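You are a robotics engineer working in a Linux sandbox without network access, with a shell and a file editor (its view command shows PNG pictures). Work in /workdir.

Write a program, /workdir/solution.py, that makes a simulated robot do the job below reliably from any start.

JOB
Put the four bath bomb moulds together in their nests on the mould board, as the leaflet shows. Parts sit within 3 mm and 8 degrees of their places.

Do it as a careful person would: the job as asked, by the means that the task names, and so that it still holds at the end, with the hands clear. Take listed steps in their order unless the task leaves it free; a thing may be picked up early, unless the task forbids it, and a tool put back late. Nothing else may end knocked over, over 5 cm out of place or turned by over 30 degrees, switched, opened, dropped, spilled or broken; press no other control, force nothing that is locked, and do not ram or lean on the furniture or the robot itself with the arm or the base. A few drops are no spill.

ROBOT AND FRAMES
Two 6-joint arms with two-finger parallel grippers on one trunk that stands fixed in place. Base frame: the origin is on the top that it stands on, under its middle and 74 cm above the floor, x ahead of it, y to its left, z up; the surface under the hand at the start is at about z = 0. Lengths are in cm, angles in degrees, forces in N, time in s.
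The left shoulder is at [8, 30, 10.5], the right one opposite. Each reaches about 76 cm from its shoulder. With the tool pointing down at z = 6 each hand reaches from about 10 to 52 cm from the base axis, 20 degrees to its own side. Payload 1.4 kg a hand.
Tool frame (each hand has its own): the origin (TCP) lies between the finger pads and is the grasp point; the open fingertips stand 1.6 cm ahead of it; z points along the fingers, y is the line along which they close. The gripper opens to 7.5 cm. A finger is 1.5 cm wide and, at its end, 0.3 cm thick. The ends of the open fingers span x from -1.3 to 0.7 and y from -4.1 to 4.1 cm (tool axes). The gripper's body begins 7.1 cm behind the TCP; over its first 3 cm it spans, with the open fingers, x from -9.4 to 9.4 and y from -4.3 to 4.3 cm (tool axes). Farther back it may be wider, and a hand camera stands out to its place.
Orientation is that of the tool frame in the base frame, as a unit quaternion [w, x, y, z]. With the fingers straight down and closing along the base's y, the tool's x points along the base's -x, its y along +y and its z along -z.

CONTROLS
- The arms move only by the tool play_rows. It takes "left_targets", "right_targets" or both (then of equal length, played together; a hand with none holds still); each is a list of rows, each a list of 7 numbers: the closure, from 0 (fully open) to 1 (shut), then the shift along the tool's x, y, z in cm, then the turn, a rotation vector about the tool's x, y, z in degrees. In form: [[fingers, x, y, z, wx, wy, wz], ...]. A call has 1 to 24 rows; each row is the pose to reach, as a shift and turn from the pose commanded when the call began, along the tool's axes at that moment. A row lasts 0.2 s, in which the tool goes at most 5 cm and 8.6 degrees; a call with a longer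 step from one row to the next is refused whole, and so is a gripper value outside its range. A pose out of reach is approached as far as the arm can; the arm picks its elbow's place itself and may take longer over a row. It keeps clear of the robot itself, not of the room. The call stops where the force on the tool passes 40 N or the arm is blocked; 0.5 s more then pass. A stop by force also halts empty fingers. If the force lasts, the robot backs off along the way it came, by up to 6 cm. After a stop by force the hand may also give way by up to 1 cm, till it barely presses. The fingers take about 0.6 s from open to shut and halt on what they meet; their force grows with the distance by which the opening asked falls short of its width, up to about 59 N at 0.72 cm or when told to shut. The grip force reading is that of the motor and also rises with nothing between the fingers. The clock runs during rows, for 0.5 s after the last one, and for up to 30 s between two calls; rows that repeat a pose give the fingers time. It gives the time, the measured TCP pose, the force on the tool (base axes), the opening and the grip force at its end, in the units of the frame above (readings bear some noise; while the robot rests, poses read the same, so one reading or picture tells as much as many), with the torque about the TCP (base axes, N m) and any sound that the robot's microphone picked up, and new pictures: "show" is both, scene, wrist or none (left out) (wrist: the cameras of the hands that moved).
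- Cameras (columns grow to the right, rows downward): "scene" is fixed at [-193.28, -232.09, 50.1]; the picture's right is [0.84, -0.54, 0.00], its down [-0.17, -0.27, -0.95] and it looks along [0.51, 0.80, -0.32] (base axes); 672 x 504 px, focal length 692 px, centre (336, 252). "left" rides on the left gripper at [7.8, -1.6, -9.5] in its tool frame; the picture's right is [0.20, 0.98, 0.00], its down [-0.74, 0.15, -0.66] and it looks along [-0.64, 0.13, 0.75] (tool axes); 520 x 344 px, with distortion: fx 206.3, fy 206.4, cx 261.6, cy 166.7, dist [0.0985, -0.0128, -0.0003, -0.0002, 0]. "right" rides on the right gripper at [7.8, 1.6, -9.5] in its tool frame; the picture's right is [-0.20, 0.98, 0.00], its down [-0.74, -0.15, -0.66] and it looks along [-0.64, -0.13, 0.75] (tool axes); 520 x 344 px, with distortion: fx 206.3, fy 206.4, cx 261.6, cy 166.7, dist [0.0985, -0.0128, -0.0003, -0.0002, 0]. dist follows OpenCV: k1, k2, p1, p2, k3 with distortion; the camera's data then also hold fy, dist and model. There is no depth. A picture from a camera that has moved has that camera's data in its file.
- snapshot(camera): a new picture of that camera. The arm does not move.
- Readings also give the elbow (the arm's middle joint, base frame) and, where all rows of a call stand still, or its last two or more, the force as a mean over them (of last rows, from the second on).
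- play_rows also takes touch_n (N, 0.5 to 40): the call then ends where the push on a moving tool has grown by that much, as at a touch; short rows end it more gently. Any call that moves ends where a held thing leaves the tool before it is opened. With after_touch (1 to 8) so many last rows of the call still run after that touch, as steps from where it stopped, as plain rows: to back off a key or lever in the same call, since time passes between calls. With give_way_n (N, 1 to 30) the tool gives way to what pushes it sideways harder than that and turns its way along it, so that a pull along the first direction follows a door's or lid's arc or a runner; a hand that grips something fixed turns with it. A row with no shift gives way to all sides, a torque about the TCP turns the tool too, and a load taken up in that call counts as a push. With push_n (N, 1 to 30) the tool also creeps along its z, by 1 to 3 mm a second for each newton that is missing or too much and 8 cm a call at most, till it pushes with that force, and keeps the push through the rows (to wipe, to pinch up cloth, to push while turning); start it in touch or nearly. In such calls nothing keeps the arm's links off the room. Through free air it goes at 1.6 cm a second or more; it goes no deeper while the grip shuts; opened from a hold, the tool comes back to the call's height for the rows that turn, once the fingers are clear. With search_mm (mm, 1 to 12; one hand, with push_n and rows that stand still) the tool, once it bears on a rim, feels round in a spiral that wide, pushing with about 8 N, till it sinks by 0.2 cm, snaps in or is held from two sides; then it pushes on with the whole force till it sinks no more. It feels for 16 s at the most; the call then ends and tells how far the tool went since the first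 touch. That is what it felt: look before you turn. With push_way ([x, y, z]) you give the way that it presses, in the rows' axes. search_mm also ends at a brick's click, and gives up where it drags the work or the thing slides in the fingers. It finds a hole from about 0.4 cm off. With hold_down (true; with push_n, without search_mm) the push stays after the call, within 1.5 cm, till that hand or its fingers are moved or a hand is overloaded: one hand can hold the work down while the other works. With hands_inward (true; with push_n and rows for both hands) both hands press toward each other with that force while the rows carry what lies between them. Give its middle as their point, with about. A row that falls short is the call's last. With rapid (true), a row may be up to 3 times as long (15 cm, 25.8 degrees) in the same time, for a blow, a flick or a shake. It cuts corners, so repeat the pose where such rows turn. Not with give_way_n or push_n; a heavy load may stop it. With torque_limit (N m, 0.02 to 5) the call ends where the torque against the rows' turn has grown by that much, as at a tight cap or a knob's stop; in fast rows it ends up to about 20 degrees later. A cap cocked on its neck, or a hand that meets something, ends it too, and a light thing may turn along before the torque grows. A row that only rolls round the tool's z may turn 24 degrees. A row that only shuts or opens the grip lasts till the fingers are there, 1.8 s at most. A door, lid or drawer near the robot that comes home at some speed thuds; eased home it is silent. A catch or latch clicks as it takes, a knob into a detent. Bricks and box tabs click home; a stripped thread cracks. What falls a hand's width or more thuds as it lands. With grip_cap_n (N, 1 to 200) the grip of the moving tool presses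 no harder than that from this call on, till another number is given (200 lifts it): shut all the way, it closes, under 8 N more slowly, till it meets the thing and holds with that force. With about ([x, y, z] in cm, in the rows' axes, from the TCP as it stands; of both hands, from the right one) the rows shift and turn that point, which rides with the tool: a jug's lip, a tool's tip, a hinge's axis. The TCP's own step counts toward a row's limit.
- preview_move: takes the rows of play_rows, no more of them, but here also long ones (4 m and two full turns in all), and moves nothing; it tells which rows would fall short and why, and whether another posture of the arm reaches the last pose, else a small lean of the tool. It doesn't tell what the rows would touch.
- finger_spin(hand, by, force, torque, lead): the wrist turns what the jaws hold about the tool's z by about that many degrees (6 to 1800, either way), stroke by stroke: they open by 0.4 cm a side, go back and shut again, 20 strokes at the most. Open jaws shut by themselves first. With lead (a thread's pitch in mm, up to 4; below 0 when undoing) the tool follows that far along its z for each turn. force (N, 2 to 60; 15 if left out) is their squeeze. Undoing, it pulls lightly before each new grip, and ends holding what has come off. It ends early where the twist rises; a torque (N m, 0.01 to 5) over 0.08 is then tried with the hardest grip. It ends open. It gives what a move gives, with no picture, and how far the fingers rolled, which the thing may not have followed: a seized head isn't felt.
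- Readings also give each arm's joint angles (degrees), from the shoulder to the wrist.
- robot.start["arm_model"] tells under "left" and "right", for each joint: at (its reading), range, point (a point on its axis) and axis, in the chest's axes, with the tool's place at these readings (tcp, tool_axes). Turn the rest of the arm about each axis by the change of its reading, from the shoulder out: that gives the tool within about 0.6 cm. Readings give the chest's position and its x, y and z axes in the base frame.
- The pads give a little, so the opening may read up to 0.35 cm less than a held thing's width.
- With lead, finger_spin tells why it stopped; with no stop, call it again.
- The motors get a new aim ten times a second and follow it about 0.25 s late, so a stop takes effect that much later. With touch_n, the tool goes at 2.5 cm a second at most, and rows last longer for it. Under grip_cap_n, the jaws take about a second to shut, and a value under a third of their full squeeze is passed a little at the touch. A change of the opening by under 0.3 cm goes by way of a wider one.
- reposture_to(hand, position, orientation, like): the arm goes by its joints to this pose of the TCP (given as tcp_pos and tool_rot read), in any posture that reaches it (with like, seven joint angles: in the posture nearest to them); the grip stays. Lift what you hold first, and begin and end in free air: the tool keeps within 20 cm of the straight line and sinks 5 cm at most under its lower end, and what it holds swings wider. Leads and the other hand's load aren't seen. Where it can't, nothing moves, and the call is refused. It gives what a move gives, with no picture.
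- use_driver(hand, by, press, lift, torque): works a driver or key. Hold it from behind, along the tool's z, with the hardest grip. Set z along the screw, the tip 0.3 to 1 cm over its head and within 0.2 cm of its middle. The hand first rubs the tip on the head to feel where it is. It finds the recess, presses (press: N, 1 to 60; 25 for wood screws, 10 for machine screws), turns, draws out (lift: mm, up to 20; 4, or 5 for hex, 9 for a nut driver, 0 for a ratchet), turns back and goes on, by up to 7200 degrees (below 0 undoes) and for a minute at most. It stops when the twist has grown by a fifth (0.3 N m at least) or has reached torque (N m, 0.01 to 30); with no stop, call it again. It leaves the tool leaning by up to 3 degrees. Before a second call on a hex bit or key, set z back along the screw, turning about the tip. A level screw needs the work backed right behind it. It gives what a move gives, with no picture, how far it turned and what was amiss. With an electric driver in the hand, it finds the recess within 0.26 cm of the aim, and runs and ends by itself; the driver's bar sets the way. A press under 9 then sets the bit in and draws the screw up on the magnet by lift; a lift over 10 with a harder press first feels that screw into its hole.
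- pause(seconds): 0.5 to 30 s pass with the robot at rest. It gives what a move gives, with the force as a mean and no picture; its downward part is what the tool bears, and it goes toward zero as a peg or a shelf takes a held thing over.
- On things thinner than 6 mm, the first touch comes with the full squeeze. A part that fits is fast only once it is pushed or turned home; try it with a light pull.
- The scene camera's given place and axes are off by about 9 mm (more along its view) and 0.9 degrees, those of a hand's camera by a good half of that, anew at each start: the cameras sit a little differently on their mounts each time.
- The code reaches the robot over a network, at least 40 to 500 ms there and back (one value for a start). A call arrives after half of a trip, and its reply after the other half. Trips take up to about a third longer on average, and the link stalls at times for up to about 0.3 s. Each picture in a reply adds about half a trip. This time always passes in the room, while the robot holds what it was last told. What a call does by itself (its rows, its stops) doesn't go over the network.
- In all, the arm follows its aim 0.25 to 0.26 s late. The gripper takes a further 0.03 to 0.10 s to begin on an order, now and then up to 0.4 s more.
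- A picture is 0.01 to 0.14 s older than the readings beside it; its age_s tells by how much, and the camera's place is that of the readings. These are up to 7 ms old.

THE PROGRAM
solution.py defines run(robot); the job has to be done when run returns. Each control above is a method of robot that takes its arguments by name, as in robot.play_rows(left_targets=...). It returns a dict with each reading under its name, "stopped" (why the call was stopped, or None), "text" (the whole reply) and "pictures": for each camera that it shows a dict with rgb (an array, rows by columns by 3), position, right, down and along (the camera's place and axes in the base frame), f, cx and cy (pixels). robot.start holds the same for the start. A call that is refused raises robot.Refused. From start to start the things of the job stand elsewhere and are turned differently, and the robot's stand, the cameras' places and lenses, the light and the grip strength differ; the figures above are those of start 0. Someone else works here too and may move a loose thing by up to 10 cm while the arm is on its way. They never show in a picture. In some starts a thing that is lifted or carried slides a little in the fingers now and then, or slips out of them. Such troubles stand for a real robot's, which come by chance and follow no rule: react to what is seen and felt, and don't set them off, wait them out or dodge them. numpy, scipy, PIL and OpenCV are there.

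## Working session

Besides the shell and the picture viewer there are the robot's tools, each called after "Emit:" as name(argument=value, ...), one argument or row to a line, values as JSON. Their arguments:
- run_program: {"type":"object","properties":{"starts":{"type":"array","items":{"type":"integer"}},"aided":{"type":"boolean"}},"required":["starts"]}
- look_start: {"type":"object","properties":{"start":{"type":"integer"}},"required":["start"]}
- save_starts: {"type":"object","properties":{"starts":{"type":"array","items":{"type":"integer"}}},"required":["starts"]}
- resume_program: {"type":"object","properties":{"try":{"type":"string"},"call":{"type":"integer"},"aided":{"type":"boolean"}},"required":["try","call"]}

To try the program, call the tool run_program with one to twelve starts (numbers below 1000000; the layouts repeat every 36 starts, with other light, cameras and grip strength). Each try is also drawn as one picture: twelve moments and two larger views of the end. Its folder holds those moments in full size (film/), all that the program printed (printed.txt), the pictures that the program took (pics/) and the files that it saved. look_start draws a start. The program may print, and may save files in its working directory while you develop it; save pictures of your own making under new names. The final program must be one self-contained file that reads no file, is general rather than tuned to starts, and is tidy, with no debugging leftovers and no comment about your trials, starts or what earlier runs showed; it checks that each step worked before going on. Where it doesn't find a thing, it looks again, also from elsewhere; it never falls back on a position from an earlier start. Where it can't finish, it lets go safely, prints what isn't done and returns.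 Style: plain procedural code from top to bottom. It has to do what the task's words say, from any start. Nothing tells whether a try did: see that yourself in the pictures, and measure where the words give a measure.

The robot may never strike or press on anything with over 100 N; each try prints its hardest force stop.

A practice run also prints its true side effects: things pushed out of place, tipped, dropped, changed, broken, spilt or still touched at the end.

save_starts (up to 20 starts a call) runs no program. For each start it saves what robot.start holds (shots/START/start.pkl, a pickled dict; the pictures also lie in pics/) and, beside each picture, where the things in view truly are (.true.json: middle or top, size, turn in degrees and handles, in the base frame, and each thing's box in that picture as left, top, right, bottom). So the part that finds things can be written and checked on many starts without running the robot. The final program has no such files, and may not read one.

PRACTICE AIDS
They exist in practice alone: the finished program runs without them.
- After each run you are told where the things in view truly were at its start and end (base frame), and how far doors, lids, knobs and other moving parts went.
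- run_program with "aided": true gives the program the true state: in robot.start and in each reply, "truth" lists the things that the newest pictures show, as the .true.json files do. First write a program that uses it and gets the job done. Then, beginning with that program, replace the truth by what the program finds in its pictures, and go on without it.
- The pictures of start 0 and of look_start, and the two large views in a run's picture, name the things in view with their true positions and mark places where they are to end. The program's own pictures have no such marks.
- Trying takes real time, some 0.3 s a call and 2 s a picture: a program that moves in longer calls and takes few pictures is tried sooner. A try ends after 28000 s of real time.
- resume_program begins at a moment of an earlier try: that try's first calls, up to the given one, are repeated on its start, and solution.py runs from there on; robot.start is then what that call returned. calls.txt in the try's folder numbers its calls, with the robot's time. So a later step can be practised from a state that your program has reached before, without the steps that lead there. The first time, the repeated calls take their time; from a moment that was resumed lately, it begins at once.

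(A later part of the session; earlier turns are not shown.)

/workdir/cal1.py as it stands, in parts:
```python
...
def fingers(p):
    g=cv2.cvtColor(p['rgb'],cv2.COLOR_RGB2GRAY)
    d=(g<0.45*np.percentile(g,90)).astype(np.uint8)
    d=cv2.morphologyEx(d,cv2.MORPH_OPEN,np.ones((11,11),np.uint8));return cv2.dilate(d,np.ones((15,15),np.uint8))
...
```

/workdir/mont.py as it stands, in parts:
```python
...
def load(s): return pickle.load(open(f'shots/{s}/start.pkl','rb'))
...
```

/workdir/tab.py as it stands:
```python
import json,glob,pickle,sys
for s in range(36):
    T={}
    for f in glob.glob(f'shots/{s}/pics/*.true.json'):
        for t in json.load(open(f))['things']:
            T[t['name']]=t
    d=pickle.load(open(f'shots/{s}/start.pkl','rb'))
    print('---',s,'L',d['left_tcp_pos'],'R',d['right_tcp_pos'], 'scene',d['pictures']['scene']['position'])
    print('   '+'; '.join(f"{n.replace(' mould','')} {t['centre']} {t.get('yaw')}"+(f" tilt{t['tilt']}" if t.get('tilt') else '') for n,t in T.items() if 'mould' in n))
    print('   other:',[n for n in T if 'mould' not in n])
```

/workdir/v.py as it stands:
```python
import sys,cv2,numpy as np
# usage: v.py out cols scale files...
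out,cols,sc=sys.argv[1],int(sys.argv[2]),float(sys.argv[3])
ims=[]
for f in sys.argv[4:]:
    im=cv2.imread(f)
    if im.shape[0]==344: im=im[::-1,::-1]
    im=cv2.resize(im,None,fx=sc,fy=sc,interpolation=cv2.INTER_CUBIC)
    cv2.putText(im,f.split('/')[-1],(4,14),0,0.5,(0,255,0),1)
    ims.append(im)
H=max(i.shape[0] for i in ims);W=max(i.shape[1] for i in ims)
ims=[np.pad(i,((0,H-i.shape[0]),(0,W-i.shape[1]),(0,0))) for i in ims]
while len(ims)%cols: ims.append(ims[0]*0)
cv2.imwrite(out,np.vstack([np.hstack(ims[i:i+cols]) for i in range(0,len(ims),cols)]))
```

```bash
cd /workdir && ls runs/005_start9/pics | grep png | tr '\n' ' '; rm -f tmp/m.png; python3 v.py tmp/m.png 3 1 shots/0/pics/000_left.png shots/0/pics/000_right.png shots/7/pics/000_left.png shots/14/pics/000_left.png shots/14/pics/000_right.png shots/34/pics/000_left.png shots/19/pics/000_right.png shots/26/pics/000_right.png shots/3/pics/000_left.png; python3 tab.py | tail -27; python3 - <<'E'
import pickle
d=pickle.load(open('/workdir/shots/0/start.pkl','rb'))
for k,v in d.items():
    if k=='pictures':
        print({kk:(vv if kk!='rgb' else vv.shape) for kk,vv in v['left'].items()})
    elif k!='text': print(k,v)
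E
```

```text
000_left.png 000_right.png 000_scene.png 002_right.png 004_right.png 006_right.png 009_right.png 011_right.png 013_right.png 015_right.png 018_right.png 020_right.png 022_right.png 024_right.png 027_right.png 029_right.png 031_right.png 033_right.png 036_right.png 038_right.png 040_right.png 043_right.png 045_right.png 047_right.png 049_right.png 052_right.png 054_right.png 056_right.png 058_right.png 061_right.png 063_right.png 066_right.png 068_right.png 070_right.png 072_right.png 075_right.png 077_right.png 079_right.png 082_right.png 084_right.png 086_right.png 088_right.png 091_right.png 093_left.png 095_left.png 098_left.png 100_left.png 102_left.png 104_left.png 107_left.png 109_left.png 111_left.png 113_left.png 116_left.png 118_left.png 120_left.png 122_left.png 125_left.png 127_left.png 129_left.png 131_left.png 134_left.png 136_left.png 139_left.png 141_left.png 143_left.png 145_left.png 148_left.png 150_left.png 152_left.png 154_left.png 157_left.png 159_left.png 161_left.png 163_left.png 166_left.png 168_left.png --- 27 L [39.53, 29.69, 11.43] R [39.63, -29.71, 12.0] scene [-124.49  125.99   57.74]
   mould board [33.4, 1.0, 0.9] -90.0; heart base [29.8, 21.5, 1.1] -34.0; heart sleeve [25.3, -38.4, 2.2] 75.0; heart plunger [51.9, -26.1, 2.7] 68.0; star sleeve [7.4, 14.6, 2.2] -178.0; star plunger [18.5, 40.0, 2.7] 11.0; round cup [38.0, 31.3, 2.6] -90.0; round plunger [44.7, -40.3, 2.7] -91.0; hexagon cup [38.0, -29.3, 2.6] -75.0; hexagon plunger [15.6, -1.5, 2.7] -57.0
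   other: ['sleeve pan', 'plunger pan', 'red hose plug', 'blue hose plug', 'blue air hose']
--- 28 L [39.86, 29.68, 10.78] R [39.66, -29.71, 11.89] scene [-123.99 -209.46  136.79]
   mould board [31.7, 3.2, 0.9] -91.0; heart sleeve [28.1, -27.8, 2.6] -79.0; heart plunger [37.8, -15.1, 3.1] -141.0; star base [41.7, -38.9, 0.7] -119.0; star sleeve [26.9, 31.3, 2.6] -65.0; star plunger [13.5, 6.0, 2.7] 179.0; round cup [38.0, 31.3, 2.6] -90.0; round plunger [18.3, -39.4, 2.7] -175.0; hexagon plunger [13.9, 19.4, 2.7] 60.0; mould leaflet [53.2, -0.4, 13.3] -89.0
   other: ['sleeve pan', 'plunger pan', 'red hose plug', 'blue hose plug', 'red air hose', 'bath bomb press']
--- 29 L [30.6, 29.69, 12.02] R [39.54, -29.72, 11.98] scene [-124.56 -276.49   63.85]
   mould board [32.3, -30.2, 0.9] -86.0; heart sleeve [20.7, -69.1, 2.2] 92.0; heart plunger [6.8, -47.1, 2.7] -99.0; star sleeve [56.8, 1.7, 2.2] 37.0; star plunger [37.5, 2.6, 3.1] -27.0; round cup [27.8, -7.6, 2.6] -121.0; round plunger [15.7, -44.0, 2.7] 115.0; hexagon cup [45.4, -63.5, 2.2] -40.0; mould leaflet [52.9, -29.0, 13.3] -90.0
   other: ['blue hose plug', 'red hose plug', 'blue air hose', 'yellow hose plug', 'red air hose']
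--- 30 L [39.71, 29.66, 12.4] R [39.83, -29.69, 12.71] scene [-159.89 -236.03   71.94]
   mould board [33.4, -4.0, 0.9] -90.0; heart sleeve [25.5, -32.3, 2.6] -103.0; heart plunger [37.4, -19.5, 3.1] 110.0; star base [52.1, -35.2, 0.7] -137.0; star sleeve [38.4, 21.3, 2.6] 173.0; star plunger [26.8, 14.1, 3.1] 55.0; round cup [51.0, 26.6, 2.2] -168.0; round plunger [14.8, -7.8, 2.7] 112.0; hexagon cup [31.0, -43.4, 2.2] 84.0; hexagon plunger [12.5, 9.0, 2.7] 25.0
   other: ['red hose plug', 'plunger pan', 'sleeve pan', 'blue hose plug', 'blue air hose']
--- 31 L [30.82, 29.6, 11.24] R [39.76, -29.69, 11.77] scene [-175.42 -249.28   69.41]
   mould board [27.8, -30.5, 0.9] 2.0; heart sleeve [13.7, -50.8, 2.2] -179.0; heart plunger [49.8, -57.4, 2.7] 178.0; star base [21.0, -72.2, 0.7] 9.0; star sleeve [17.7, 5.1, 2.2] 87.0; star plunger [47.2, 5.4, 2.7] 121.0; round cup [37.7, -2.7, 2.6] 79.0; round plunger [27.9, -54.7, 3.1] 23.0; hexagon cup [38.0, -59.3, 2.6] -75.0; hexagon plunger [11.8, -9.1, 2.7] -22.0; mould leaflet [52.9, -29.0, 13.3] -90.0
   other: ['blue hose plug', 'red hose plug', 'blue air hose', 'red air hose']
--- 32 L [39.8, 29.67, 10.98] R [39.71, -29.71, 11.79] scene [-60.22 104.03 144.98]
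   mould board [33.4, 11.0, 0.9] -90.0; heart base [35.7, 27.2, 1.1] -59.0; heart sleeve [48.7, -16.8, 2.2] 79.0; heart plunger [37.7, -9.5, 3.1] -140.0; star base [13.3, -12.5, 0.7] 2.0; star sleeve [28.1, 33.3, 2.6] -7.0; star plunger [16.1, 13.1, 2.7] 71.0; round cup [15.6, 29.2, 2.2] -111.0; round plunger [16.8, 3.7, 2.7] 151.0; hexagon cup [27.0, -17.6, 2.6] -10.0; hexagon plunger [24.9, 51.4, 2.7] 66.0; mould leaflet [52.9, 11.0, 13.3] -90.0
   other: ['sleeve pan', 'plunger pan', 'red hose plug', 'blue hose plug']
--- 33 L [39.72, 29.68, 11.04] R [39.6, -29.68, 11.95] scene [-110.6   106.13  130.08]
   mould board [33.4, 11.0, 0.9] -90.0; heart base [35.8, 28.1, 1.1] 69.0; heart sleeve [18.4, 11.2, 2.2] -151.0; star base [41.7, -27.5, 0.7] 103.0; star sleeve [39.1, 37.5, 2.6] 6.0; star plunger [14.4, 2.3, 2.7] 179.0; round cup [28.4, 50.7, 2.2] -174.0; round plunger [26.8, -5.7, 3.1] -90.0; hexagon cup [15.9, -20.4, 2.2] 90.0; mould leaflet [52.9, 11.0, 13.3] -90.0
   other: ['sleeve pan', 'plunger pan', 'red hose plug', 'blue hose plug', 'blue air hose', 'red air hose']
--- 34 L [39.71, 29.68, 10.97] R [39.71, -29.71, 11.8] scene [-204.07 -277.89   83.34]
   mould board [32.5, -39.7, 0.9] -91.0; heart sleeve [10.9, -49.2, 2.2] -139.0; heart plunger [20.0, -79.5, 2.7] -123.0; star base [15.0, -67.3, 0.7] 158.0; round cup [31.4, -20.2, 2.6] -146.0; round plunger [34.4, -61.5, 3.1] -7.0; hexagon cup [36.2, -81.9, 2.2] -149.0; hexagon plunger [16.4, -7.6, 2.7] 138.0; mould leaflet [52.9, -39.0, 13.3] -90.0
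   other: ['yellow hose plug', 'bath bomb press', 'red hose plug', 'blue hose plug', 'black hose plug', 'yellow air hose']
--- 35 L [39.7, 29.69, 11.17] R [39.53, -29.74, 12.03] scene [-29.58  85.8  146.3 ]
   mould board [33.4, 11.0, 0.9] -90.0; heart base [18.1, 12.3, 0.7] 129.0; heart sleeve [29.8, -11.7, 2.6] -95.0; heart plunger [34.2, -30.4, 2.7] 76.0; star base [50.3, -15.4, 0.7] -117.0; star sleeve [28.3, 32.2, 2.6] 151.0; star plunger [38.1, 27.6, 3.1] -110.0; round cup [49.8, 36.9, 2.2] 92.0; round plunger [13.0, -17.9, 2.7] -62.0; hexagon cup [38.0, -19.3, 2.6] -75.0; mould leaflet [52.9, 11.0, 13.3] -90.0
   other: ['sleeve pan', 'plunger pan', 'red hose plug', 'blue hose plug', 'blue air hose']
stopped None
time 0.0
left_tcp_pos [30.59, 29.69, 12.62]
left_tool_rot [-0.009, 0.0, 1.0, -0.003]
left_contact_force [0.9, 0.3, -0.7]
left_moment [0.0, -0.02, 0.0]
left_grip_width 7.49
left_grasp_force 0.0
left_joint angles [0.4, 4.7, 0.0, 99.6, 76.7, 89.7, 0.4]
left_elbow [10.2, 30.01, 36.8]
right_tcp_pos [39.69, -29.69, 11.84]
right_tool_rot [-0.017, 0.0, 1.0, 0.002]
right_contact_force [-0.9, -0.4, 0.6]
right_moment [0.01, -0.01, 0.0]
right_grip_width 7.49
right_grasp_force 0.1
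right_joint angles [0.4, 26.5, 0.0, 73.6, 81.9, 89.8, 0.4]
right_elbow [19.79, -29.91, 34.1]
chest position [0.02, 0.0, 10.49]
chest axes [[1.0, 0.0, 0.0], [0.0, 1.0, 0.0], [0.0, 0.0, 1.0]]
{'position': array([23.04, 28.06, 22.31]), 'right': array([-2.026e-01,  9.792e-01, -1.000e-04]), 'down': array([0.7504, 0.1553, 0.6425]), 'along': array([ 0.6293,  0.13  , -0.7662]), 'f': 206.3, 'cx': 261.6, 'cy': 166.7, 'fy': 206.4, 'dist': array([ 0.0985, -0.0128, -0.0003, -0.0002,  0.    ]), 'model': 'radial', 'age_s': 0.045, 'rgb': (344, 520, 3)}
arm_model {'left': {'at': [0.44, 4.74, 0.0, 99.56, 76.68, 89.72, 0.4], 'range': [[-148.0, 173.0], [-88.0, 118.0], [0.0, 0.0], [2.0, 175.0], [-88.0, 88.0], [2.0, 178.0], [-118.0, 118.0]], 'point': [[6.0, 30.0, -4.09], [8.0, 29.98, 0.0], [8.0, 29.98, 0.0], [10.18, 29.97, 26.31], [35.4, 29.77, 26.08], [39.23, 29.74, 18.61], [35.22, 29.76, 15.15]], 'axis': [[0.0, 0.0, -1.0], [0.0077, 1.0, 0.0], [0.0, 0.0, 0.0], [0.0077, 1.0, 0.0], [0.0077, 1.0, 0.0], [0.9998, -0.0077, -0.0171], [0.0171, 0.0048, 0.9998]], 'slides': [False, False, False, False, False, False, False], 'tcp': [30.59, 29.7, 2.12], 'tool_axes': [[-0.9999, 0.0008, 0.0171], [0.0007, 1.0, -0.0048], [-0.0171, -0.0048, -0.9998]]}, 'right': {'at': [0.39, 26.51, 0.0, 73.64, 81.89, 89.79, 0.42], 'range': [[-148.0, 173.0], [-88.0, 118.0], [0.0, 0.0], [2.0, 175.0], [-88.0, 88.0], [2.0, 178.0], [-118.0, 118.0]], 'point': [[6.0, -30.0, -4.09], [8.0, -29.98, 0.0], [8.0, -29.98, 0.0], [19.79, -29.9, 23.63], [44.96, -29.73, 25.21], [48.64, -29.71, 17.68], [44.57, -29.72, 14.29]], 'axis': [[0.0, 0.0, 1.0], [-0.0069, 1.0, 0.0], [0.0, 0.0, 0.0], [-0.0069, 1.0, 0.0], [-0.0069, 1.0, 0.0], [-0.9993, -0.0069, 0.0357], [-0.0357, 0.0034, -0.9994]], 'slides': [False, False, False, False, False, False, False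], 'tcp': [39.7, -29.68, 1.35], 'tool_axes': [[-0.9994, 0.0004, 0.0357], [0.0006, 1.0, 0.0034], [-0.0357, 0.0034, -0.9994]]}}
```

View /workdir/tmp/m.png

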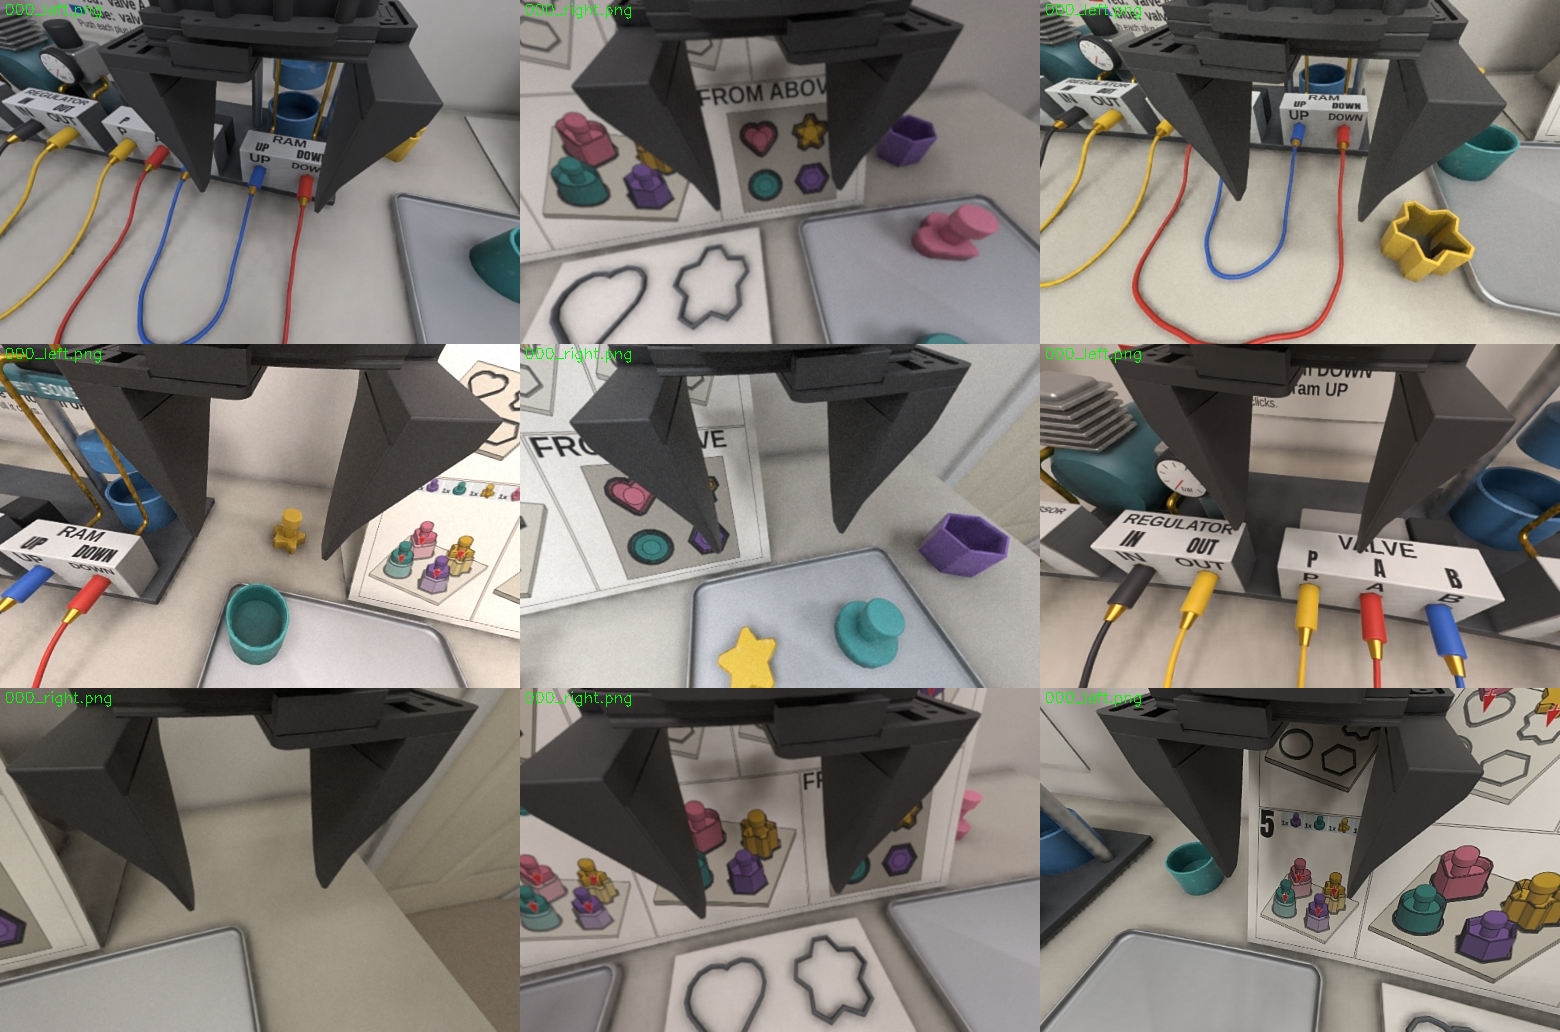

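```bash
cd /workdir && export OMP_NUM_THREADS=1 OPENBLAS_NUM_THREADS=1 && grep -E "^cmd|^pause" runs/006_start9/printed.txt | cut -c1-120 | sed -n '1,20p;52,60p'; cat > hue.py <<'E'
import pickle,json,numpy as np,cv2
from geo import *
out={}
for s in range(36):
    d=pickle.load(open(f'shots/{s}/start.pkl','rb'))
    for h in('left','right'):
        p=d['pictures'][h];im=cv2.GaussianBlur(p['rgb'].astype(np.float32),(0,0),.7)
        g=im.max(2);wh=np.median(im[g>np.percentile(g,45)],0);n=im/wh*200
        c=(n+8)/(n.sum(2,keepdims=True)+24);u=(2*c[...,0]-c[...,1]-c[...,2])/6**.5;v=(c[...,1]-c[...,2])/2**.5
        m=np.hypot(u,v);a=np.degrees(np.arctan2(v,u))
        out.setdefault('bg',[]).append([np.percentile(m[g>100],[50,75])[0],np.percentile(m[g>100],75),np.percentile(m[g<70],90)])
        for t in json.load(open(f'shots/{s}/pics/000_{h}.true.json'))['things']:
            if 'box' not in t or not any(k in t['name'] for k in('base','sleeve','cup','mould plunger','plug')) or 'pan' in t['name']: continue
            l,tp,r,b=map(int,t['box']);mm=m[max(tp,0):b,max(l,0):r];aa=a[max(tp,0):b,max(l,0):r];k=mm>.07
            if k.sum()>300: out.setdefault(t['name'].split()[0],[]).append([np.median(aa[k]%360 if 'round' in t['name'] else aa[k]),*np.percentile(mm[k],[10,50,90])])
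for k,v in out.items():
    v=np.array(v);print(k,len(v),np.percentile(v,[0,10,50,90,100],axis=0).T.round(3).tolist())
E
python3 hue.py
```

```text
cmd [0.1 0.  0. ] got [ 0.02 -0.    0.02] [0. 0. 0.] [0.4, -0.4, 0.8] 44.7
cmd [0.2 0.  0. ] got [ 0.23 -0.01  0.2 ] [ 0.14  0.29 -0.01] [1.2, 0.5, 0.0] 45.6
cmd [0.3 0.  0. ] got [0.35 0.   0.25] [ 0.1   0.4  -0.01] [1.2, -0.1, -0.1] 46.6
cmd [0.4 0.  0. ] got [ 0.44 -0.03  0.32] [ 0.17  0.55 -0.01] [1.2, 0.3, 0.1] 47.5
cmd [0.5 0.  0. ] got [0.64 0.02 0.32] [ 0.17  0.55 -0.01] [1.1, 1.3, -0.2] 48.5
cmd [0.6 0.  0. ] got [ 0.65 -0.    0.35] [ 0.13  0.65 -0.01] [0.8, -0.5, 0.7] 49.4
cmd [0.5 0.  0. ] got [ 0.65 -0.    0.35] [ 0.13  0.65 -0.01] [0.4, 0.8, -0.1] 50.4
cmd [0.4 0.  0. ] got [ 0.64 -0.01  0.35] [ 0.13  0.65 -0.01] [0.5, -0.7, 0.3] 51.3
cmd [0.3 0.  0. ] got [ 0.53 -0.01  0.28] [ 0.1   0.4  -0.01] [-0.8, -0.7, -0.2] 52.3
cmd [0.2 0.  0. ] got [ 0.36 -0.02  0.2 ] [ 0.07  0.15 -0.01] [-0.5, -0.3, -0.1] 53.2
cmd [0.1 0.  0. ] got [ 0.24 -0.    0.2 ] [0.08 0.14 0.1 ] [-1.6, -2.5, -1.8] 54.2
cmd [0. 0. 0.] got [ 0.19 -0.01  0.21] [0.08 0.14 0.1 ] [-0.6, -1.1, -0.9] 55.1
cmd [-0.1  0.   0. ] got [0.02 0.02 0.2 ] [ 0.11  0.04 -0.01] [0.1, -0.5, -1.2] 56.1
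cmd [-0.2  0.   0. ] got [-0.07  0.01  0.18] [0.12 0.04 0.1 ] [-0.4, -2.2, 0.1] 57.0
cmd [0. 0. 0.] got [-0.06  0.03  0.17] [ 0.11  0.04 -0.01] [0.1, -0.4, 1.0] 58.0
cmd [0.2 0.  0. ] got [0.26 0.03 0.33] [ 0.17  0.55 -0.01] [2.1, 1.4, 0.5] 58.9
cmd [0.4 0.  0. ] got [ 0.42 -0.03  0.32] [ 0.17  0.55 -0.01] [0.4, 0.3, -0.3] 59.9
cmd [0. 0. 0.] got [ 0.26 -0.1   0.24] [0.12 0.4  0.25] [-1.9, -2.0, -1.6] 60.8
cmd [0.  0.1 0. ] got [0.12 0.04 0.2 ] [ 0.18  0.19 -0.02] [-0.6, 0.2, -0.8] 61.7
cmd [0.  0.2 0. ] got [0.13 0.13 0.18] [ 0.18  0.19 -0.02] [-0.7, -0.5, -0.2] 62.7
cmd [0.  0.  0.2] got [0.09 0.02 0.37] [ 0.14  0.29 -0.01] [0.4, 0.1, -0.5] 93.0
cmd [0.  0.  0.4] got [0.04 0.05 0.48] [ 0.18  0.19 -0.02] [-0.3, 0.1, 0.0] 94.0
cmd [0. 0. 0.] got [0.23 0.01 0.4 ] [ 0.17  0.55 -0.01] [-0.6, -1.3, -0.6] 94.9
pause [0.22 0.01 0.41]
pause [0.21 0.01 0.4 ]
pause [0.21 0.01 0.39]
bg 72 [[0.002, 0.004, 0.009, 0.012, 0.014], [0.002, 0.013, 0.017, 0.021, 0.024], [0.013, 0.017, 0.026, 0.055, 0.143]]
star 48 [[-175.034, 43.871, 46.122, 47.841, 48.609], [0.088, 0.108, 0.129, 0.156, 0.162], [0.159, 0.181, 0.207, 0.217, 0.256], [0.195, 0.217, 0.228, 0.256, 0.297]]
round 30 [[47.578, 181.587, 183.806, 185.15, 185.57], [0.088, 0.094, 0.109, 0.118, 0.124], [0.125, 0.14, 0.15, 0.16, 0.173], [0.133, 0.162, 0.196, 0.21, 0.246]]
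blue 25 [[-137.309, -136.957, -136.183, -135.717, -135.358], [0.093, 0.097, 0.106, 0.125, 0.135], [0.209, 0.215, 0.227, 0.244, 0.273], [0.257, 0.26, 0.266, 0.279, 0.305]]
red 30 [[2.552, 2.748, 3.103, 3.519, 4.021], [0.102, 0.116, 0.133, 0.145, 0.155], [0.229, 0.252, 0.272, 0.285, 0.337], [0.302, 0.311, 0.317, 0.329, 0.404]]
heart 36 [[-147.928, -24.78, -21.252, -18.79, -16.65], [0.074, 0.084, 0.089, 0.095, 0.101], [0.092, 0.095, 0.106, 0.113, 0.168], [0.095, 0.1, 0.121, 0.14, 0.284]]
hexagon 26 [[-149.211, -102.916, -100.224, -94.535, 46.142], [0.073, 0.084, 0.095, 0.104, 0.151], [0.085, 0.109, 0.122, 0.137, 0.206], [0.117, 0.118, 0.157, 0.184, 0.235]]
yellow 2 [[47.739, 47.774, 47.915, 48.056, 48.091], [0.129, 0.13, 0.13, 0.131, 0.131], [0.232, 0.232, 0.233, 0.234, 0.234], [0.259, 0.26, 0.26, 0.26, 0.26]]
```

```bash
mkdir -p /workdir/src && cd /workdir/src && cat > a_base.py <<'E'
"""Put the four bath bomb moulds together in their nests on the mould board.

The hand cameras find the board, the leaflet and the parts. One Kalman filter, fed by
fitting the known shapes to the picture edges, holds where they are and how each arm's
readings are off. Each part is lined up with its place by sight, lowered and checked.
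Lengths are in cm, angles in radians, poses are 4 x 4 matrices.
"""
from itertools import product
from types import SimpleNamespace as Record

import cv2
import numpy as np
from numpy import radians as rad
from scipy.spatial import ConvexHull
from scipy.spatial.transform import Rotation

HANDS = ("left", "right")
ORDER = ("star base", "heart base", "star sleeve", "heart sleeve", "hexagon cup", "round cup",
         "hexagon plunger", "round plunger", "star plunger", "heart plunger")

# The moulds, as seen from above with the board upright as in the leaflet.
HEART_HALF = np.array([(0.177, -2.159), (2.181, 0.138), (2.396, 0.754), (2.297, 1.414),
                       (1.873, 1.923), (1.241, 2.159), (0.569, 2.026)])
NEST = {"heart": (-4.378, 4.18), "star": (4.38, 4.245),
        "round": (-4.385, -4.22), "hexagon": (4.384, -4.21)}
SYMMETRY = {"heart": 1, "star": 5, "round": 12, "hexagon": 6}
HUE = {"heart": (-24, 15), "star": (46, 20), "round": (184, 22), "hexagon": (-98, 22)}
HEIGHT = {"base": 1.4, "sleeve": 4.4, "cup": 4.4, "plunger": 5.4}
BOARD_TOP, RIM_TOP, CUP_FLOOR, TRAY_FLOOR = 1.31, 1.7, 0.34, 0.4

# The coloured drawings on the leaflet: to the left of its middle, and up along its face.
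LEAFLET_TILT = rad(30)
DRAWINGS = {
    "heart": [(1.5, 26.9), (-8.8, 26.9), (6.1, 22.9), (-4.2, 22.8), (16.4, 9.3), (4.1, 11.1), (-10.3, 9.9)],
    "star": [(5.7, 26.9), (-4.8, 26.9), (2.9, 22.0), (-7.5, 21.8), (13.1, 8.5), (-0.9, 9.8), (-15.4, 9.8)],
    "round": [(-19.2, 26.9), (-13.2, 21.0), (17.6, 6.6), (5.9, 7.6), (-10.3, 4.8)],
    "hexagon": [(-15.1, 26.9), (-16.6, 20.2), (14.3, 5.8), (1.0, 6.4), (-15.4, 4.8)]}

# The arm and the gripper. A finger's y is counted outward from its pad.
UPPER_ARM, FOREARM, FOREARM_BEND, WRIST = 26.4, np.hypot(24.5, 6.0), np.arctan2(6.0, 24.5), 7.41
TOOL_OFFSET = np.array([4.4, 0.0, 16.63])
DOWN = np.diag([-1.0, 1.0, -1.0])
JOINT_LOW, JOINT_HIGH = rad([-135, -80, 20, -88, -88, -118]), rad([135, 118, 172, 88, 88, 118])
JOINT_PLAY = rad([0.08, 0.1, 0.1, 0.2, 0.2, 0.2])
FULL_OPENING, GRIP_FORCE = 7.5, 30
FINGER_EDGES = (([(0.666, 0.416, 0.935), (0.62, 0.787, -1.065), (0.68, 2.162, -4.565)], 1),
                ([(-1.036, 0.031, 0.935), (-2.833, 0.119, -1.065), (-4.924, 0.269, -3.365)], -1))
FINGER_HULL = np.array([(0.8, -0.03, 1.8), (-0.6, -0.03, 1.8), (0.8, 0.45, 1.8), (-0.6, 0.45, 1.8),
                        (0.8, -0.03, -7), (0.8, 3.0, -5.5), (-5.3, -0.03, -3.3), (-9.6, -0.03, -6),
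                        (-9.6, 3.0, -6)])
FINGER_POINTS = np.array([(0.66, 0.3, 1.6), (-0.45, 0.3, 1.6), (0.65, 0.6, 0), (-1.8, 0.4, 0.1),
                          (0.65, 1.2, -2), (-3.3, 0.6, -1.6), (0.68, 2.2, -4.5), (-4.9, 1.0, -3.4),
                          (-7.2, 1.8, -4.6), (0.68, 2.8, -6), (-4.4, 2.8, -5.7), (-9.4, 2.8, -6),
                          (-9.4, 0, -6)])
BODY_BALLS = np.array([(-7.3, 2.4, -8, 2.3), (-7.3, -2.4, -8, 2.3), (-1.5, 2.4, -8, 2.3),
                       (-1.5, -2.4, -8, 2.3), (-4.4, 0, -12, 3.2), (3, 0, -12, 1.5)])

# What the filter holds for an arm: joint offsets, sag, tool offset and a passing wobble.
WOBBLE = np.r_[[0.1] * 3, rad([0.3] * 3)]
ARM_SPREAD = np.r_[rad([2.5] * 6), rad([0.8] * 3), [0.2] * 3, rad([0.4] * 3), WOBBLE]


class Trouble(Exception):
    """A step did not work out."""


# ---------------------------------------------------------------- poses

def turn(axis, angle):
    """Rotation matrices about a coordinate axis."""
    R = np.zeros(np.shape(angle) + (3, 3))
    i, j = (axis + 1) % 3, (axis + 2) % 3
    R[..., axis, axis] = 1
    R[..., i, i] = R[..., j, j] = np.cos(angle)
    R[..., j, i], R[..., i, j] = np.sin(angle), -np.sin(angle)
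    return R


def vector(*parts):
    return np.stack(np.broadcast_arrays(*parts), -1)


def pose(R=np.eye(3), t=(0, 0, 0)):
    T = np.zeros(np.broadcast_shapes(np.shape(R)[:-2], np.shape(t)[:-1]) + (4, 4))
    T[..., :3, :3], T[..., :3, 3], T[..., 3, 3] = R, t, 1
    return T


def flat(x, y, z, yaw=0.0):
    return pose(turn(2, yaw), vector(x, y, z))


def inv(T):
    return np.linalg.inv(T)


def apply(T, points):
    return np.asarray(points) @ np.swapaxes(T[..., :3, :3], -1, -2) + T[..., None, :3, 3]


def nudge(d):
    """The pose of a shift and a rotation vector."""
    d = np.array(d, float)
    R = Rotation.from_rotvec(d[..., 3:].reshape(-1, 3)).as_matrix()
    return pose(R.reshape(d.shape[:-1] + (3, 3)), d[..., :3])


def twist(T):
    """The shift and the rotation vector of a pose."""
    turned = Rotation.from_matrix(T[..., :3, :3].reshape(-1, 3, 3)).as_rotvec()
    return np.concatenate([T[..., :3, 3], turned.reshape(T.shape[:-2] + (3,))], -1)


def adjoint(T):
    """Maps a small nudge before T to the same nudge after T."""
    back = inv(T)
    R = back[:3, :3]
    return np.block([[R, np.cross(back[:3, 3], R.T).T], [np.zeros((3, 3)), R]])


def wrap(angle, period=2 * np.pi):
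    return (angle + period / 2) % period - period / 2


def yaw_of(T):
    return np.arctan2(T[..., 1, 0], T[..., 0, 0])


def tilt_of(T):
    return np.arccos(np.clip(T[..., 2, 2], -1, 1))


def length(v):
    return np.linalg.norm(v, axis=-1)


# ---------------------------------------------------------------- shapes

def normals(outline):
    side = np.roll(outline, -1, 0) - outline
    return side[:, ::-1] * [1, -1] / length(side)[:, None]


def grow(outline, by):
    n = normals(outline)
    m = np.roll(n, 1, 0)
    return outline + by * (n + m) / (1 + (n * m).sum(1))[:, None]


def polygon(radius, corners):
    a = np.arange(corners) * 2 * np.pi / corners
    return radius * vector(np.cos(a), np.sin(a))


def outline_of(family):
    if family == "heart":
        return np.vstack([HEART_HALF, [(0, 1.486)], HEART_HALF[::-1] * [-1, 1]])
    if family == "star":
        ray = np.array([(2.395, -0.256), (2.395, 0.256), (1.21, 0.879)])
        return np.vstack([ray @ turn(2, rad(90 + 72 * k))[:2, :2].T for k in range(5)])
    return polygon(2.349, 24) if family == "round" else polygon(2.499, 6)


def prisms_of(name):
    """A thing as prisms: outer outline, inner outline or None, bottom, top."""
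    if name == "board":
        return [(grow(outline_of(f), 0.83) + at, grow(outline_of(f), 0.5) + at, BOARD_TOP, RIM_TOP)
                for f, at in NEST.items()]
    family, kind = name.split()
    outline = outline_of(family)
    if kind == "base":
        return [(outline, None, 0, HEIGHT[kind])]
    if kind == "plunger":
        at = (0, 0.13 if family == "heart" else 0)
        return [(outline, None, 0, 1.55), (polygon(0.87, 16) + at, None, 1.55, 3.97),
                (polygon(1.22, 16) + at, None, 3.97, HEIGHT[kind])]
    tube = [(grow(outline, 0.36), grow(outline, 0.15), 0, HEIGHT[kind])]
    return tube + [(grow(outline, 0.16), None, 0, CUP_FLOOR)] * (kind == "cup")


def walls_of(prisms, fat=0.0):
    walls = []
    for k, (outer, inner, low, high) in enumerate(prisms):
        for ring in [grow(outer, fat)] + ([] if inner is None else [grow(inner, -fat)]):
            walls += [(*a, *b, low, high + fat, k) for a, b in zip(ring, np.roll(ring, -1, 0))]
    return np.array(walls)


def make_shape(name):
    """Points along a thing's edges, each with its direction and its two faces' normals."""
    prisms, rows = prisms_of(name), []
    for outer, inner, low, high in prisms:
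        for ring in [outer] + ([] if inner is None else [inner[::-1]]):
            faces = np.c_[normals(ring), np.zeros(len(ring))]
            for i, (a, b) in enumerate(zip(ring, np.roll(ring, -1, 0))):
                edges = [((*a, low), (*b, low), (0, 0, -1)), ((*a, high), (*b, high), (0, 0, 1))]
                if np.cross(faces[i - 1], faces[i])[2] > 0:
                    edges.append(((*a, low), (*a, high), faces[i - 1]))
                for start, end, other in edges:
                    way = np.subtract(end, start)
                    count = max(1, round(length(way) / 0.3))
                    rows += [(start + way * (k + 0.5) / count, way / length(way), faces[i], other)
                             for k in range(count)]
    points, ways, face, other = np.array(rows, float).transpose(1, 0, 2)
    return Record(prisms=prisms, points=points, ways=ways, face=face, other=other,
                  walls=walls_of(prisms), fat_walls=walls_of(prisms, 0.12))


SHAPES = {name: make_shape(name) for name in ("board",) + ORDER}


def family_of(name):
    return name.split()[0]


def kind_of(name):
    return name.split()[-1]


def hidden_by_walls(walls, eye, points):
    """Which points have a solid made of these walls between them and the eye."""
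    d = eye - points
    side = walls[:, 2:4] - walls[:, :2]
    ax, ay = walls[:, 0] - points[:, :1], walls[:, 1] - points[:, 1:2]
    den = d[:, :1] * side[:, 1] - d[:, 1:2] * side[:, 0] + 1e-12
    t, s = (ax * side[:, 1] - ay * side[:, 0]) / den, (ax * d[:, 1:2] - ay * d[:, :1]) / den
    z, meets, near = points[:, 2:] + t * d[:, 2:], (s >= 0) & (s < 1), 0.03 / length(d)
    hidden = (meets & (t > near[:, None]) & (t < 1) & (z > walls[:, 4]) & (z < walls[:, 5])).any(1)
    for k in np.unique(walls[:, 6]):
        own = walls[:, 6] == k
        for level in walls[own][0, 4:6]:
            cap = (level - points[:, 2]) / (d[:, 2] + 1e-12)
            inside = (meets[:, own] & (t[:, own] > cap[:, None])).sum(1) % 2 == 1
            hidden |= (cap > near) & (cap < 1) & inside
    return hidden


def hidden_by_hull(corners, eye, points):
    """Which points have the convex hull of these corners between them and the eye."""
    planes = ConvexHull(corners).equations
    start = planes[:, :3] @ eye + planes[:, 3]
    rate = (points - eye) @ planes[:, :3].T + 1e-12
    t = -start / rate
    return np.where(rate < 0, t, 0).max(1) < np.where(rate > 0, t, 1).min(1)


def box_corners(low, high):
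    return np.array(list(product(*zip(low, high))), float)


def on_fingers(points, opening):
    """Points given for one finger, on both fingers in the tool frame."""
    one = np.add(points, (0, opening / 2, 0))
    return np.vstack([one, one * (1, -1, 1)])


def hidden_by_gripper(opening, eye, points):
    hulls = np.split(on_fingers(FINGER_HULL, opening), 2) + [box_corners((-10, -5, -20), (1, 5, -5.6))]
    return np.any([hidden_by_hull(hull, eye, points) for hull in hulls], 0)


def leaflet_boxes():
    """The leaflet and the press beside it, as convex corner sets in the leaflet's frame."""
    wedge = [(x, y, z) for y in (-21.5, 21.5) for x, z in ((0, 0), (15.8, 27.3), (20, 27.3), (20, 0))]
    return [np.array(wedge), box_corners((-8.4, 41, 0), (14, 150, 8)), box_corners((0, 41, 0), (14, 150, 29))]


# ---------------------------------------------------------------- the arms

def hand_pose(position, yaw, lean):
    """Fingers down and closing level, leaning forward, with the camera looking along yaw."""
    return pose(turn(2, yaw) @ turn(1, -np.asarray(lean)) @ DOWN, position)


def arm_points(arm, q):
    """Shoulder, elbow, wrist joint and roll centre, and the tool's pose, for joint angles."""
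    swing, shoulder, elbow, wrist, side, roll = np.moveaxis(q, -1, 0)

    def along(pitch):
        return vector(np.sin(pitch) * np.cos(swing), np.sin(pitch) * np.sin(swing), np.cos(pitch))

    points = [arm.base + 2 * along(np.pi / 2)]
    for link, pitch in ((UPPER_ARM, shoulder), (FOREARM, shoulder + elbow - FOREARM_BEND),
                        (WRIST, shoulder + elbow + wrist)):
        points.append(points[-1] + link * along(pitch))
    R = turn(2, swing) @ turn(1, pitch - np.pi) @ turn(0, side) @ turn(2, roll) @ DOWN
    return points, pose(R, points[-1] + R @ TOOL_OFFSET)


def forward(arm, q):
    return arm_points(arm, q)[1]


def inverse(arm, T):
    """Joint angles for tool poses. Out of reach, the elbow comes out beyond its limit."""
    R = T[..., :3, :3]
    centre = T[..., :3, 3] - R @ TOOL_OFFSET - arm.base
    swing = np.arctan2(centre[..., 1], centre[..., 0])
    M = turn(2, -swing) @ R @ DOWN
    pitch = np.arctan2(M[..., 0, 2], M[..., 2, 2]) + np.pi
    out = length(centre[..., :2]) - 2 - WRIST * np.sin(pitch)
    up = centre[..., 2] - WRIST * np.cos(pitch)
    bend = np.arccos(np.clip((out ** 2 + up ** 2 - UPPER_ARM ** 2 - FOREARM ** 2)
                             / (2 * UPPER_ARM * FOREARM), -1, 1))
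    shoulder = np.arctan2(out, up) - np.arctan2(FOREARM * np.sin(bend), UPPER_ARM + FOREARM * np.cos(bend))
    elbow = bend + FOREARM_BEND
    return vector(swing, shoulder, elbow, pitch - shoulder - elbow,
                  -np.arcsin(np.clip(M[..., 1, 2], -1, 1)), np.arctan2(M[..., 1, 0], M[..., 1, 1]))


def joint_error(arm, q, errors):
    """How far the joints stand from their readings: fixed offsets, and sag under the hand's weight."""
    points, T = arm_points(arm, q)
    weight = apply(T, [(-4, 0, -15)])[..., 0, :]
    outward = vector(np.cos(q[..., 0]), np.sin(q[..., 0]), 0)
    levers = vector(*[((weight - p) * outward).sum(-1) / 30 for p in points[:3]])
    sag = errors[..., 6:9] * levers
    return errors[..., :6] + vector(0, sag[..., 0], sag[..., 1], sag[..., 2], 0, 0)


def true_tool(arm, q, errors):
    """Where the tool truly is at these joint readings."""
    return forward(arm, q + joint_error(arm, q, errors)) @ nudge(errors[..., 9:15] + errors[..., 15:21])


def joints_for(S, arm, T):
    """The joint readings at which the tool truly is at T."""
    errors = S.state[arm.slot]
    q = inverse(arm, T @ inv(nudge(errors[9:15] + errors[15:21])))
    return q - joint_error(arm, q - errors[:6], errors)


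def tool_now(S, arm):
    return true_tool(arm, arm.q, S.state[arm.slot])
E
cat > b_see.py <<'E'


# ---------------------------------------------------------------- what is known

def new_world(robot):
    """The arms, and a filter with room for each arm's errors and each thing's pose."""
    S = Record(robot=robot, arms={}, things={}, slots={}, views=[], leaflet=None, done=[])
    for k, name in enumerate(SHAPES):
        S.slots[name] = slice(42 + 6 * k, 48 + 6 * k)
    S.state = np.zeros(42 + 6 * len(SHAPES))
    S.cov = np.diag(np.r_[ARM_SPREAD, ARM_SPREAD, np.zeros(6 * len(SHAPES))] ** 2)
    for k, hand in enumerate(HANDS):
        picture = robot.start["pictures"][hand]
        base = np.add(robot.start["arm_model"][hand]["point"][0], robot.start["chest position"])
        base[2] = robot.start["chest position"][2]
        lens = Record(focal=np.array([picture["f"], picture["fy"]]), dist=np.array(picture["dist"], float),
                      centre=np.array([picture["cx"], picture["cy"]]), size=picture["rgb"].shape[1::-1])
        lens.rays = pixel_rays(lens)
        arm = Record(hand=hand, base=base, slot=slice(21 * k, 21 * k + 21), lens=lens, held=None,
                     closure=0.0, heading=np.zeros(6))
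        take_readings(arm, robot.start)
        axes = np.array([picture["right"], picture["down"], picture["along"]]).T
        arm.mount = inv(forward(arm, arm.q)) @ pose(Rotation.from_matrix(axes).as_matrix(), picture["position"])
        arm.aim = arm.seen_at = arm.q
        S.arms[hand] = arm
    return S


def take_readings(arm, reply):
    w, x, y, z = reply[arm.hand + "_tool_rot"]
    arm.q = inverse(arm, pose(Rotation.from_quat([x, y, z, w]).as_matrix(), reply[arm.hand + "_tcp_pos"]))
    arm.opening = reply[arm.hand + "_grip_width"]


def set_thing(S, name, on, T, spread):
    """Note a thing at T in the frame of what it is on: the table, the board or a hand."""
    slot = S.slots[name]
    S.things[name] = Record(on=on, T=T)
    S.state[slot], S.cov[slot], S.cov[:, slot] = 0, 0, 0
    loosen(S, name, spread)


def loosen(S, name, spread):
    """Add doubt to a thing's pose: across, up, in tilt and in yaw (cm and degrees)."""
    across, up, tilt, yaw = spread
    yaw *= family_of(name) != "round"
    S.cov[S.slots[name], S.slots[name]] += np.diag(np.r_[across, across, up, rad([tilt, tilt, yaw])] ** 2)


def own_pose(S, name, state=None):
    return S.things[name].T @ nudge((S.state if state is None else state)[S.slots[name]])


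def where(S, name, state=None):
    """A thing's pose in the base frame."""
    on, state = S.things[name].on, S.state if state is None else state
    if on in HANDS:
        under = true_tool(S.arms[on], S.arms[on].q, state[S.arms[on].slot])
    else:
        under = own_pose(S, "board", state) if on == "board" else np.eye(4)
    return under @ own_pose(S, name, state)


def fade_wobble(S, arm, q):
    """The wobble that the last picture showed holds only near the posture it was taken in."""
    keep = np.exp(-length(q - arm.seen_at) / 0.5 - 0.02)
    slot = slice(arm.slot.stop - 6, arm.slot.stop)
    S.state[slot] *= keep
    S.cov[slot] *= keep
    S.cov[:, slot] *= keep
    S.cov[slot, slot] += np.diag(WOBBLE ** 2) * (1 - keep ** 2)
    arm.seen_at = q


def camera_pose(S, view, state=None):
    arm = view.arm
    return true_tool(arm, view.q, (S.state if state is None else state)[..., arm.slot]) @ arm.mount


# ---------------------------------------------------------------- pictures

def pixels(lens, points):
    """Where points in the camera's frame show in its picture."""
    xy = points[..., :2] / np.maximum(points[..., 2:], 0.01)
    r2 = np.minimum((xy ** 2).sum(-1, keepdims=True), 3.5)
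    return np.clip(lens.centre + lens.focal * xy * (1 + lens.dist[0] * r2 + lens.dist[1] * r2 ** 2), -3e3, 3e3)


def pixel_rays(lens):
    bent = (vector(*np.meshgrid(*map(np.arange, lens.size))) - lens.centre) / lens.focal
    xy = bent
    for _ in range(12):
        r2 = (xy ** 2).sum(-1, keepdims=True)
        xy = bent / (1 + lens.dist[0] * r2 + lens.dist[1] * r2 ** 2)
    return vector(xy[..., 0], xy[..., 1], 1.0).astype(np.float32)


def in_frame(lens, uv, border):
    return ((uv > border) & (uv < np.subtract(lens.size, border + 1))).all(-1)


def sample(image, uv):
    uv = np.asarray(uv, np.float32)
    return cv2.remap(image, uv[..., 0], uv[..., 1], cv2.INTER_LINEAR)


def mask_of(lens, test):
    """A picture's mask from a test on a coarse grid of its rays."""
    rays = lens.rays[1::3, 1::3]
    coarse = test(rays.reshape(-1, 3)).reshape(rays.shape[:2]).astype(np.uint8)
    return cv2.resize(coarse, lens.size, interpolation=cv2.INTER_NEAREST) > 0


def gripper_mask(arm, opening):
    return mask_of(arm.lens, lambda rays: hidden_by_gripper(opening, arm.mount[:3, 3], apply(arm.mount, 50 * rays)))


def make_view(arm, picture):
    """A picture, white-balanced, with each pixel's colour as a point on the hue plane."""
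    view = Record(arm=arm, q=arm.q, opening=arm.opening, rgb=picture["rgb"], free=~gripper_mask(arm, arm.opening))
    image = cv2.GaussianBlur(view.rgb.astype(np.float32), (0, 0), 0.6)
    shown = image[view.free][::7]
    bright = shown[shown.min(1) >= np.percentile(shown.min(1), 40)]
    view.image = image * np.float32(190 / np.maximum(np.median(bright, 0), 1))
    r, g, b = np.moveaxis((view.image + 8) / (view.image.sum(2, keepdims=True) + 24), 2, 0)
    view.chroma = vector((2 * r - g - b) / 6 ** 0.5, (g - b) / 2 ** 0.5).astype(np.float32)
    return view


def colour_mask(view, family, strength=0.055):
    hue, tolerance = rad(HUE[family])
    chroma = cv2.GaussianBlur(view.chroma, (0, 0), 0.7)
    near = abs(wrap(np.arctan2(chroma[..., 1], chroma[..., 0]) - hue)) < tolerance
    return near & (length(chroma) > strength) & (view.image.max(2) > 30)


def across_edges(image, uv, normal, reach):
    """The picture along short lines across edge points, in half pixels."""
    steps = np.arange(-reach - 1, reach + 1.1, 0.5)
    return steps[1:-1], sample(image, uv[:, None] + normal[:, None] * steps[:, None])


def strongest(steps, strength, reach):
    """Offset and height of the best peak in each row, nearer ones preferred."""
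    peaks = np.zeros_like(strength)
    middle = strength[:, 1:-1]
    peaks[:, 1:-1] = middle * ((middle >= strength[:, :-2]) & (middle > strength[:, 2:]))
    j = np.clip((peaks * np.exp(-(steps / reach) ** 2)).argmax(1), 1, len(steps) - 2)
    i = np.arange(len(j))
    a, b, c = strength[i, j - 1], strength[i, j], strength[i, j + 1]
    return steps[j] + 0.5 * np.clip(0.5 * (a - c) / np.minimum(a - 2 * b + c, -1e-6), -1, 1), peaks[i, j]


def edge_lines(lens, C, points, ways, outward):
    """Edge points in the picture, with normals that point off the thing."""
    uv = pixels(lens, apply(C, points))
    normal = (pixels(lens, apply(C, points + 0.01 * ways)) - uv)[:, ::-1] * [1, -1]
    normal /= length(normal)[:, None] + 1e-9
    off = pixels(lens, apply(C, points + 0.01 * outward)) - uv
    return uv, normal * np.where((normal * off).sum(1) < 0, -1, 1)[:, None]


def edge_errors(lens, C, points, found, normal):
    """Distances of edge points from the edges found, and their slopes for a nudge of the thing."""
    moved = C @ nudge(np.vstack([np.zeros(6), 1e-4 * np.eye(6)]))
    errors = ((pixels(lens, apply(moved, points)) - found) * normal).sum(-1)
    return errors[0], (errors[1:] - errors[0]).T / 1e-4


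def fit_mount(arm, views):
    """Find how the camera sits on the gripper from the outlines of the open fingers."""
    rows = [(np.add(a, s * np.subtract(b, a)), np.subtract(b, a), (0, side, 0)) for line, side in FINGER_EDGES
            for a, b in zip(line, line[1:]) for s in np.linspace(0.05, 0.95, 12)]
    points, ways, outward = np.array(rows).transpose(1, 0, 2)
    points, ways, outward = on_fingers(points, FULL_OPENING), on_fingers(ways, 0), on_fingers(outward, 0)
    image = np.mean([view.image.max(2) for view in views], 0)
    given = C = inv(arm.mount)
    prior = np.diag(np.r_[[0.5] * 3, [0.008] * 3] ** -2.0)
    for reach in (24, 24, 16, 16, 10, 10, 6, 6, 4, 4, 3, 3, 2, 2):
        uv, normal = edge_lines(arm.lens, C, points, ways, outward)
        steps, shade = across_edges(image, uv, normal, reach)
        offset, strength = strongest(steps, np.maximum(shade[:, 2:] - shade[:, :-2], 0), reach)
        for _ in range(2):
            error, J = edge_errors(arm.lens, C, points, uv + normal * offset[:, None], normal)
            J = J @ adjoint(C)
            weight = np.clip((strength - 5) / 15, 0, 1) / (1 + (error / (0.3 * reach)) ** 2) / (0.5 * reach) ** 2
            pull = J.T @ (weight * error) + prior @ twist(C @ inv(given))
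            C = nudge(-np.linalg.solve(J.T @ (J * weight[:, None]) + prior, pull)) @ C
    arm.mount = inv(C)


# ---------------------------------------------------------------- fitting known shapes

def in_camera(S, view, name, state=None):
    if S.things[name].on == view.arm.hand:
        return inv(view.arm.mount) @ own_pose(S, name, state)
    return inv(camera_pose(S, view, state)) @ where(S, name, state)


def visible_edges(S, view, name, state):
    """Indices of a thing's edge points in sight, and which of them lie on its outline."""
    shape, C, arm = SHAPES[name], in_camera(S, view, name, state), view.arm
    eye = inv(C)[:3, 3]
    a, b = (((eye - shape.points) * face).sum(1) > 0 for face in (shape.face, shape.other))
    seen = apply(C, shape.points)
    k = np.flatnonzero((a | b) & ((shape.ways[:, 2] == 0) | (a != b)) & (seen[:, 2] > 1)
                       & in_frame(arm.lens, pixels(arm.lens, seen), 6))
    outward = shape.face + shape.other
    k = k[~hidden_by_walls(shape.walls, eye, shape.points[k] + 0.004 * outward[k])]
    k = k[~hidden_by_gripper(view.opening, arm.mount[:3, 3], apply(arm.mount, seen[k]))]
    for other in S.things:
        if other == name or (other == "board" and S.things[name].on != "board"):
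            continue
        D = in_camera(S, view, other, state)
        middle = apply(D, [(0, 0, 2.5)])[0]
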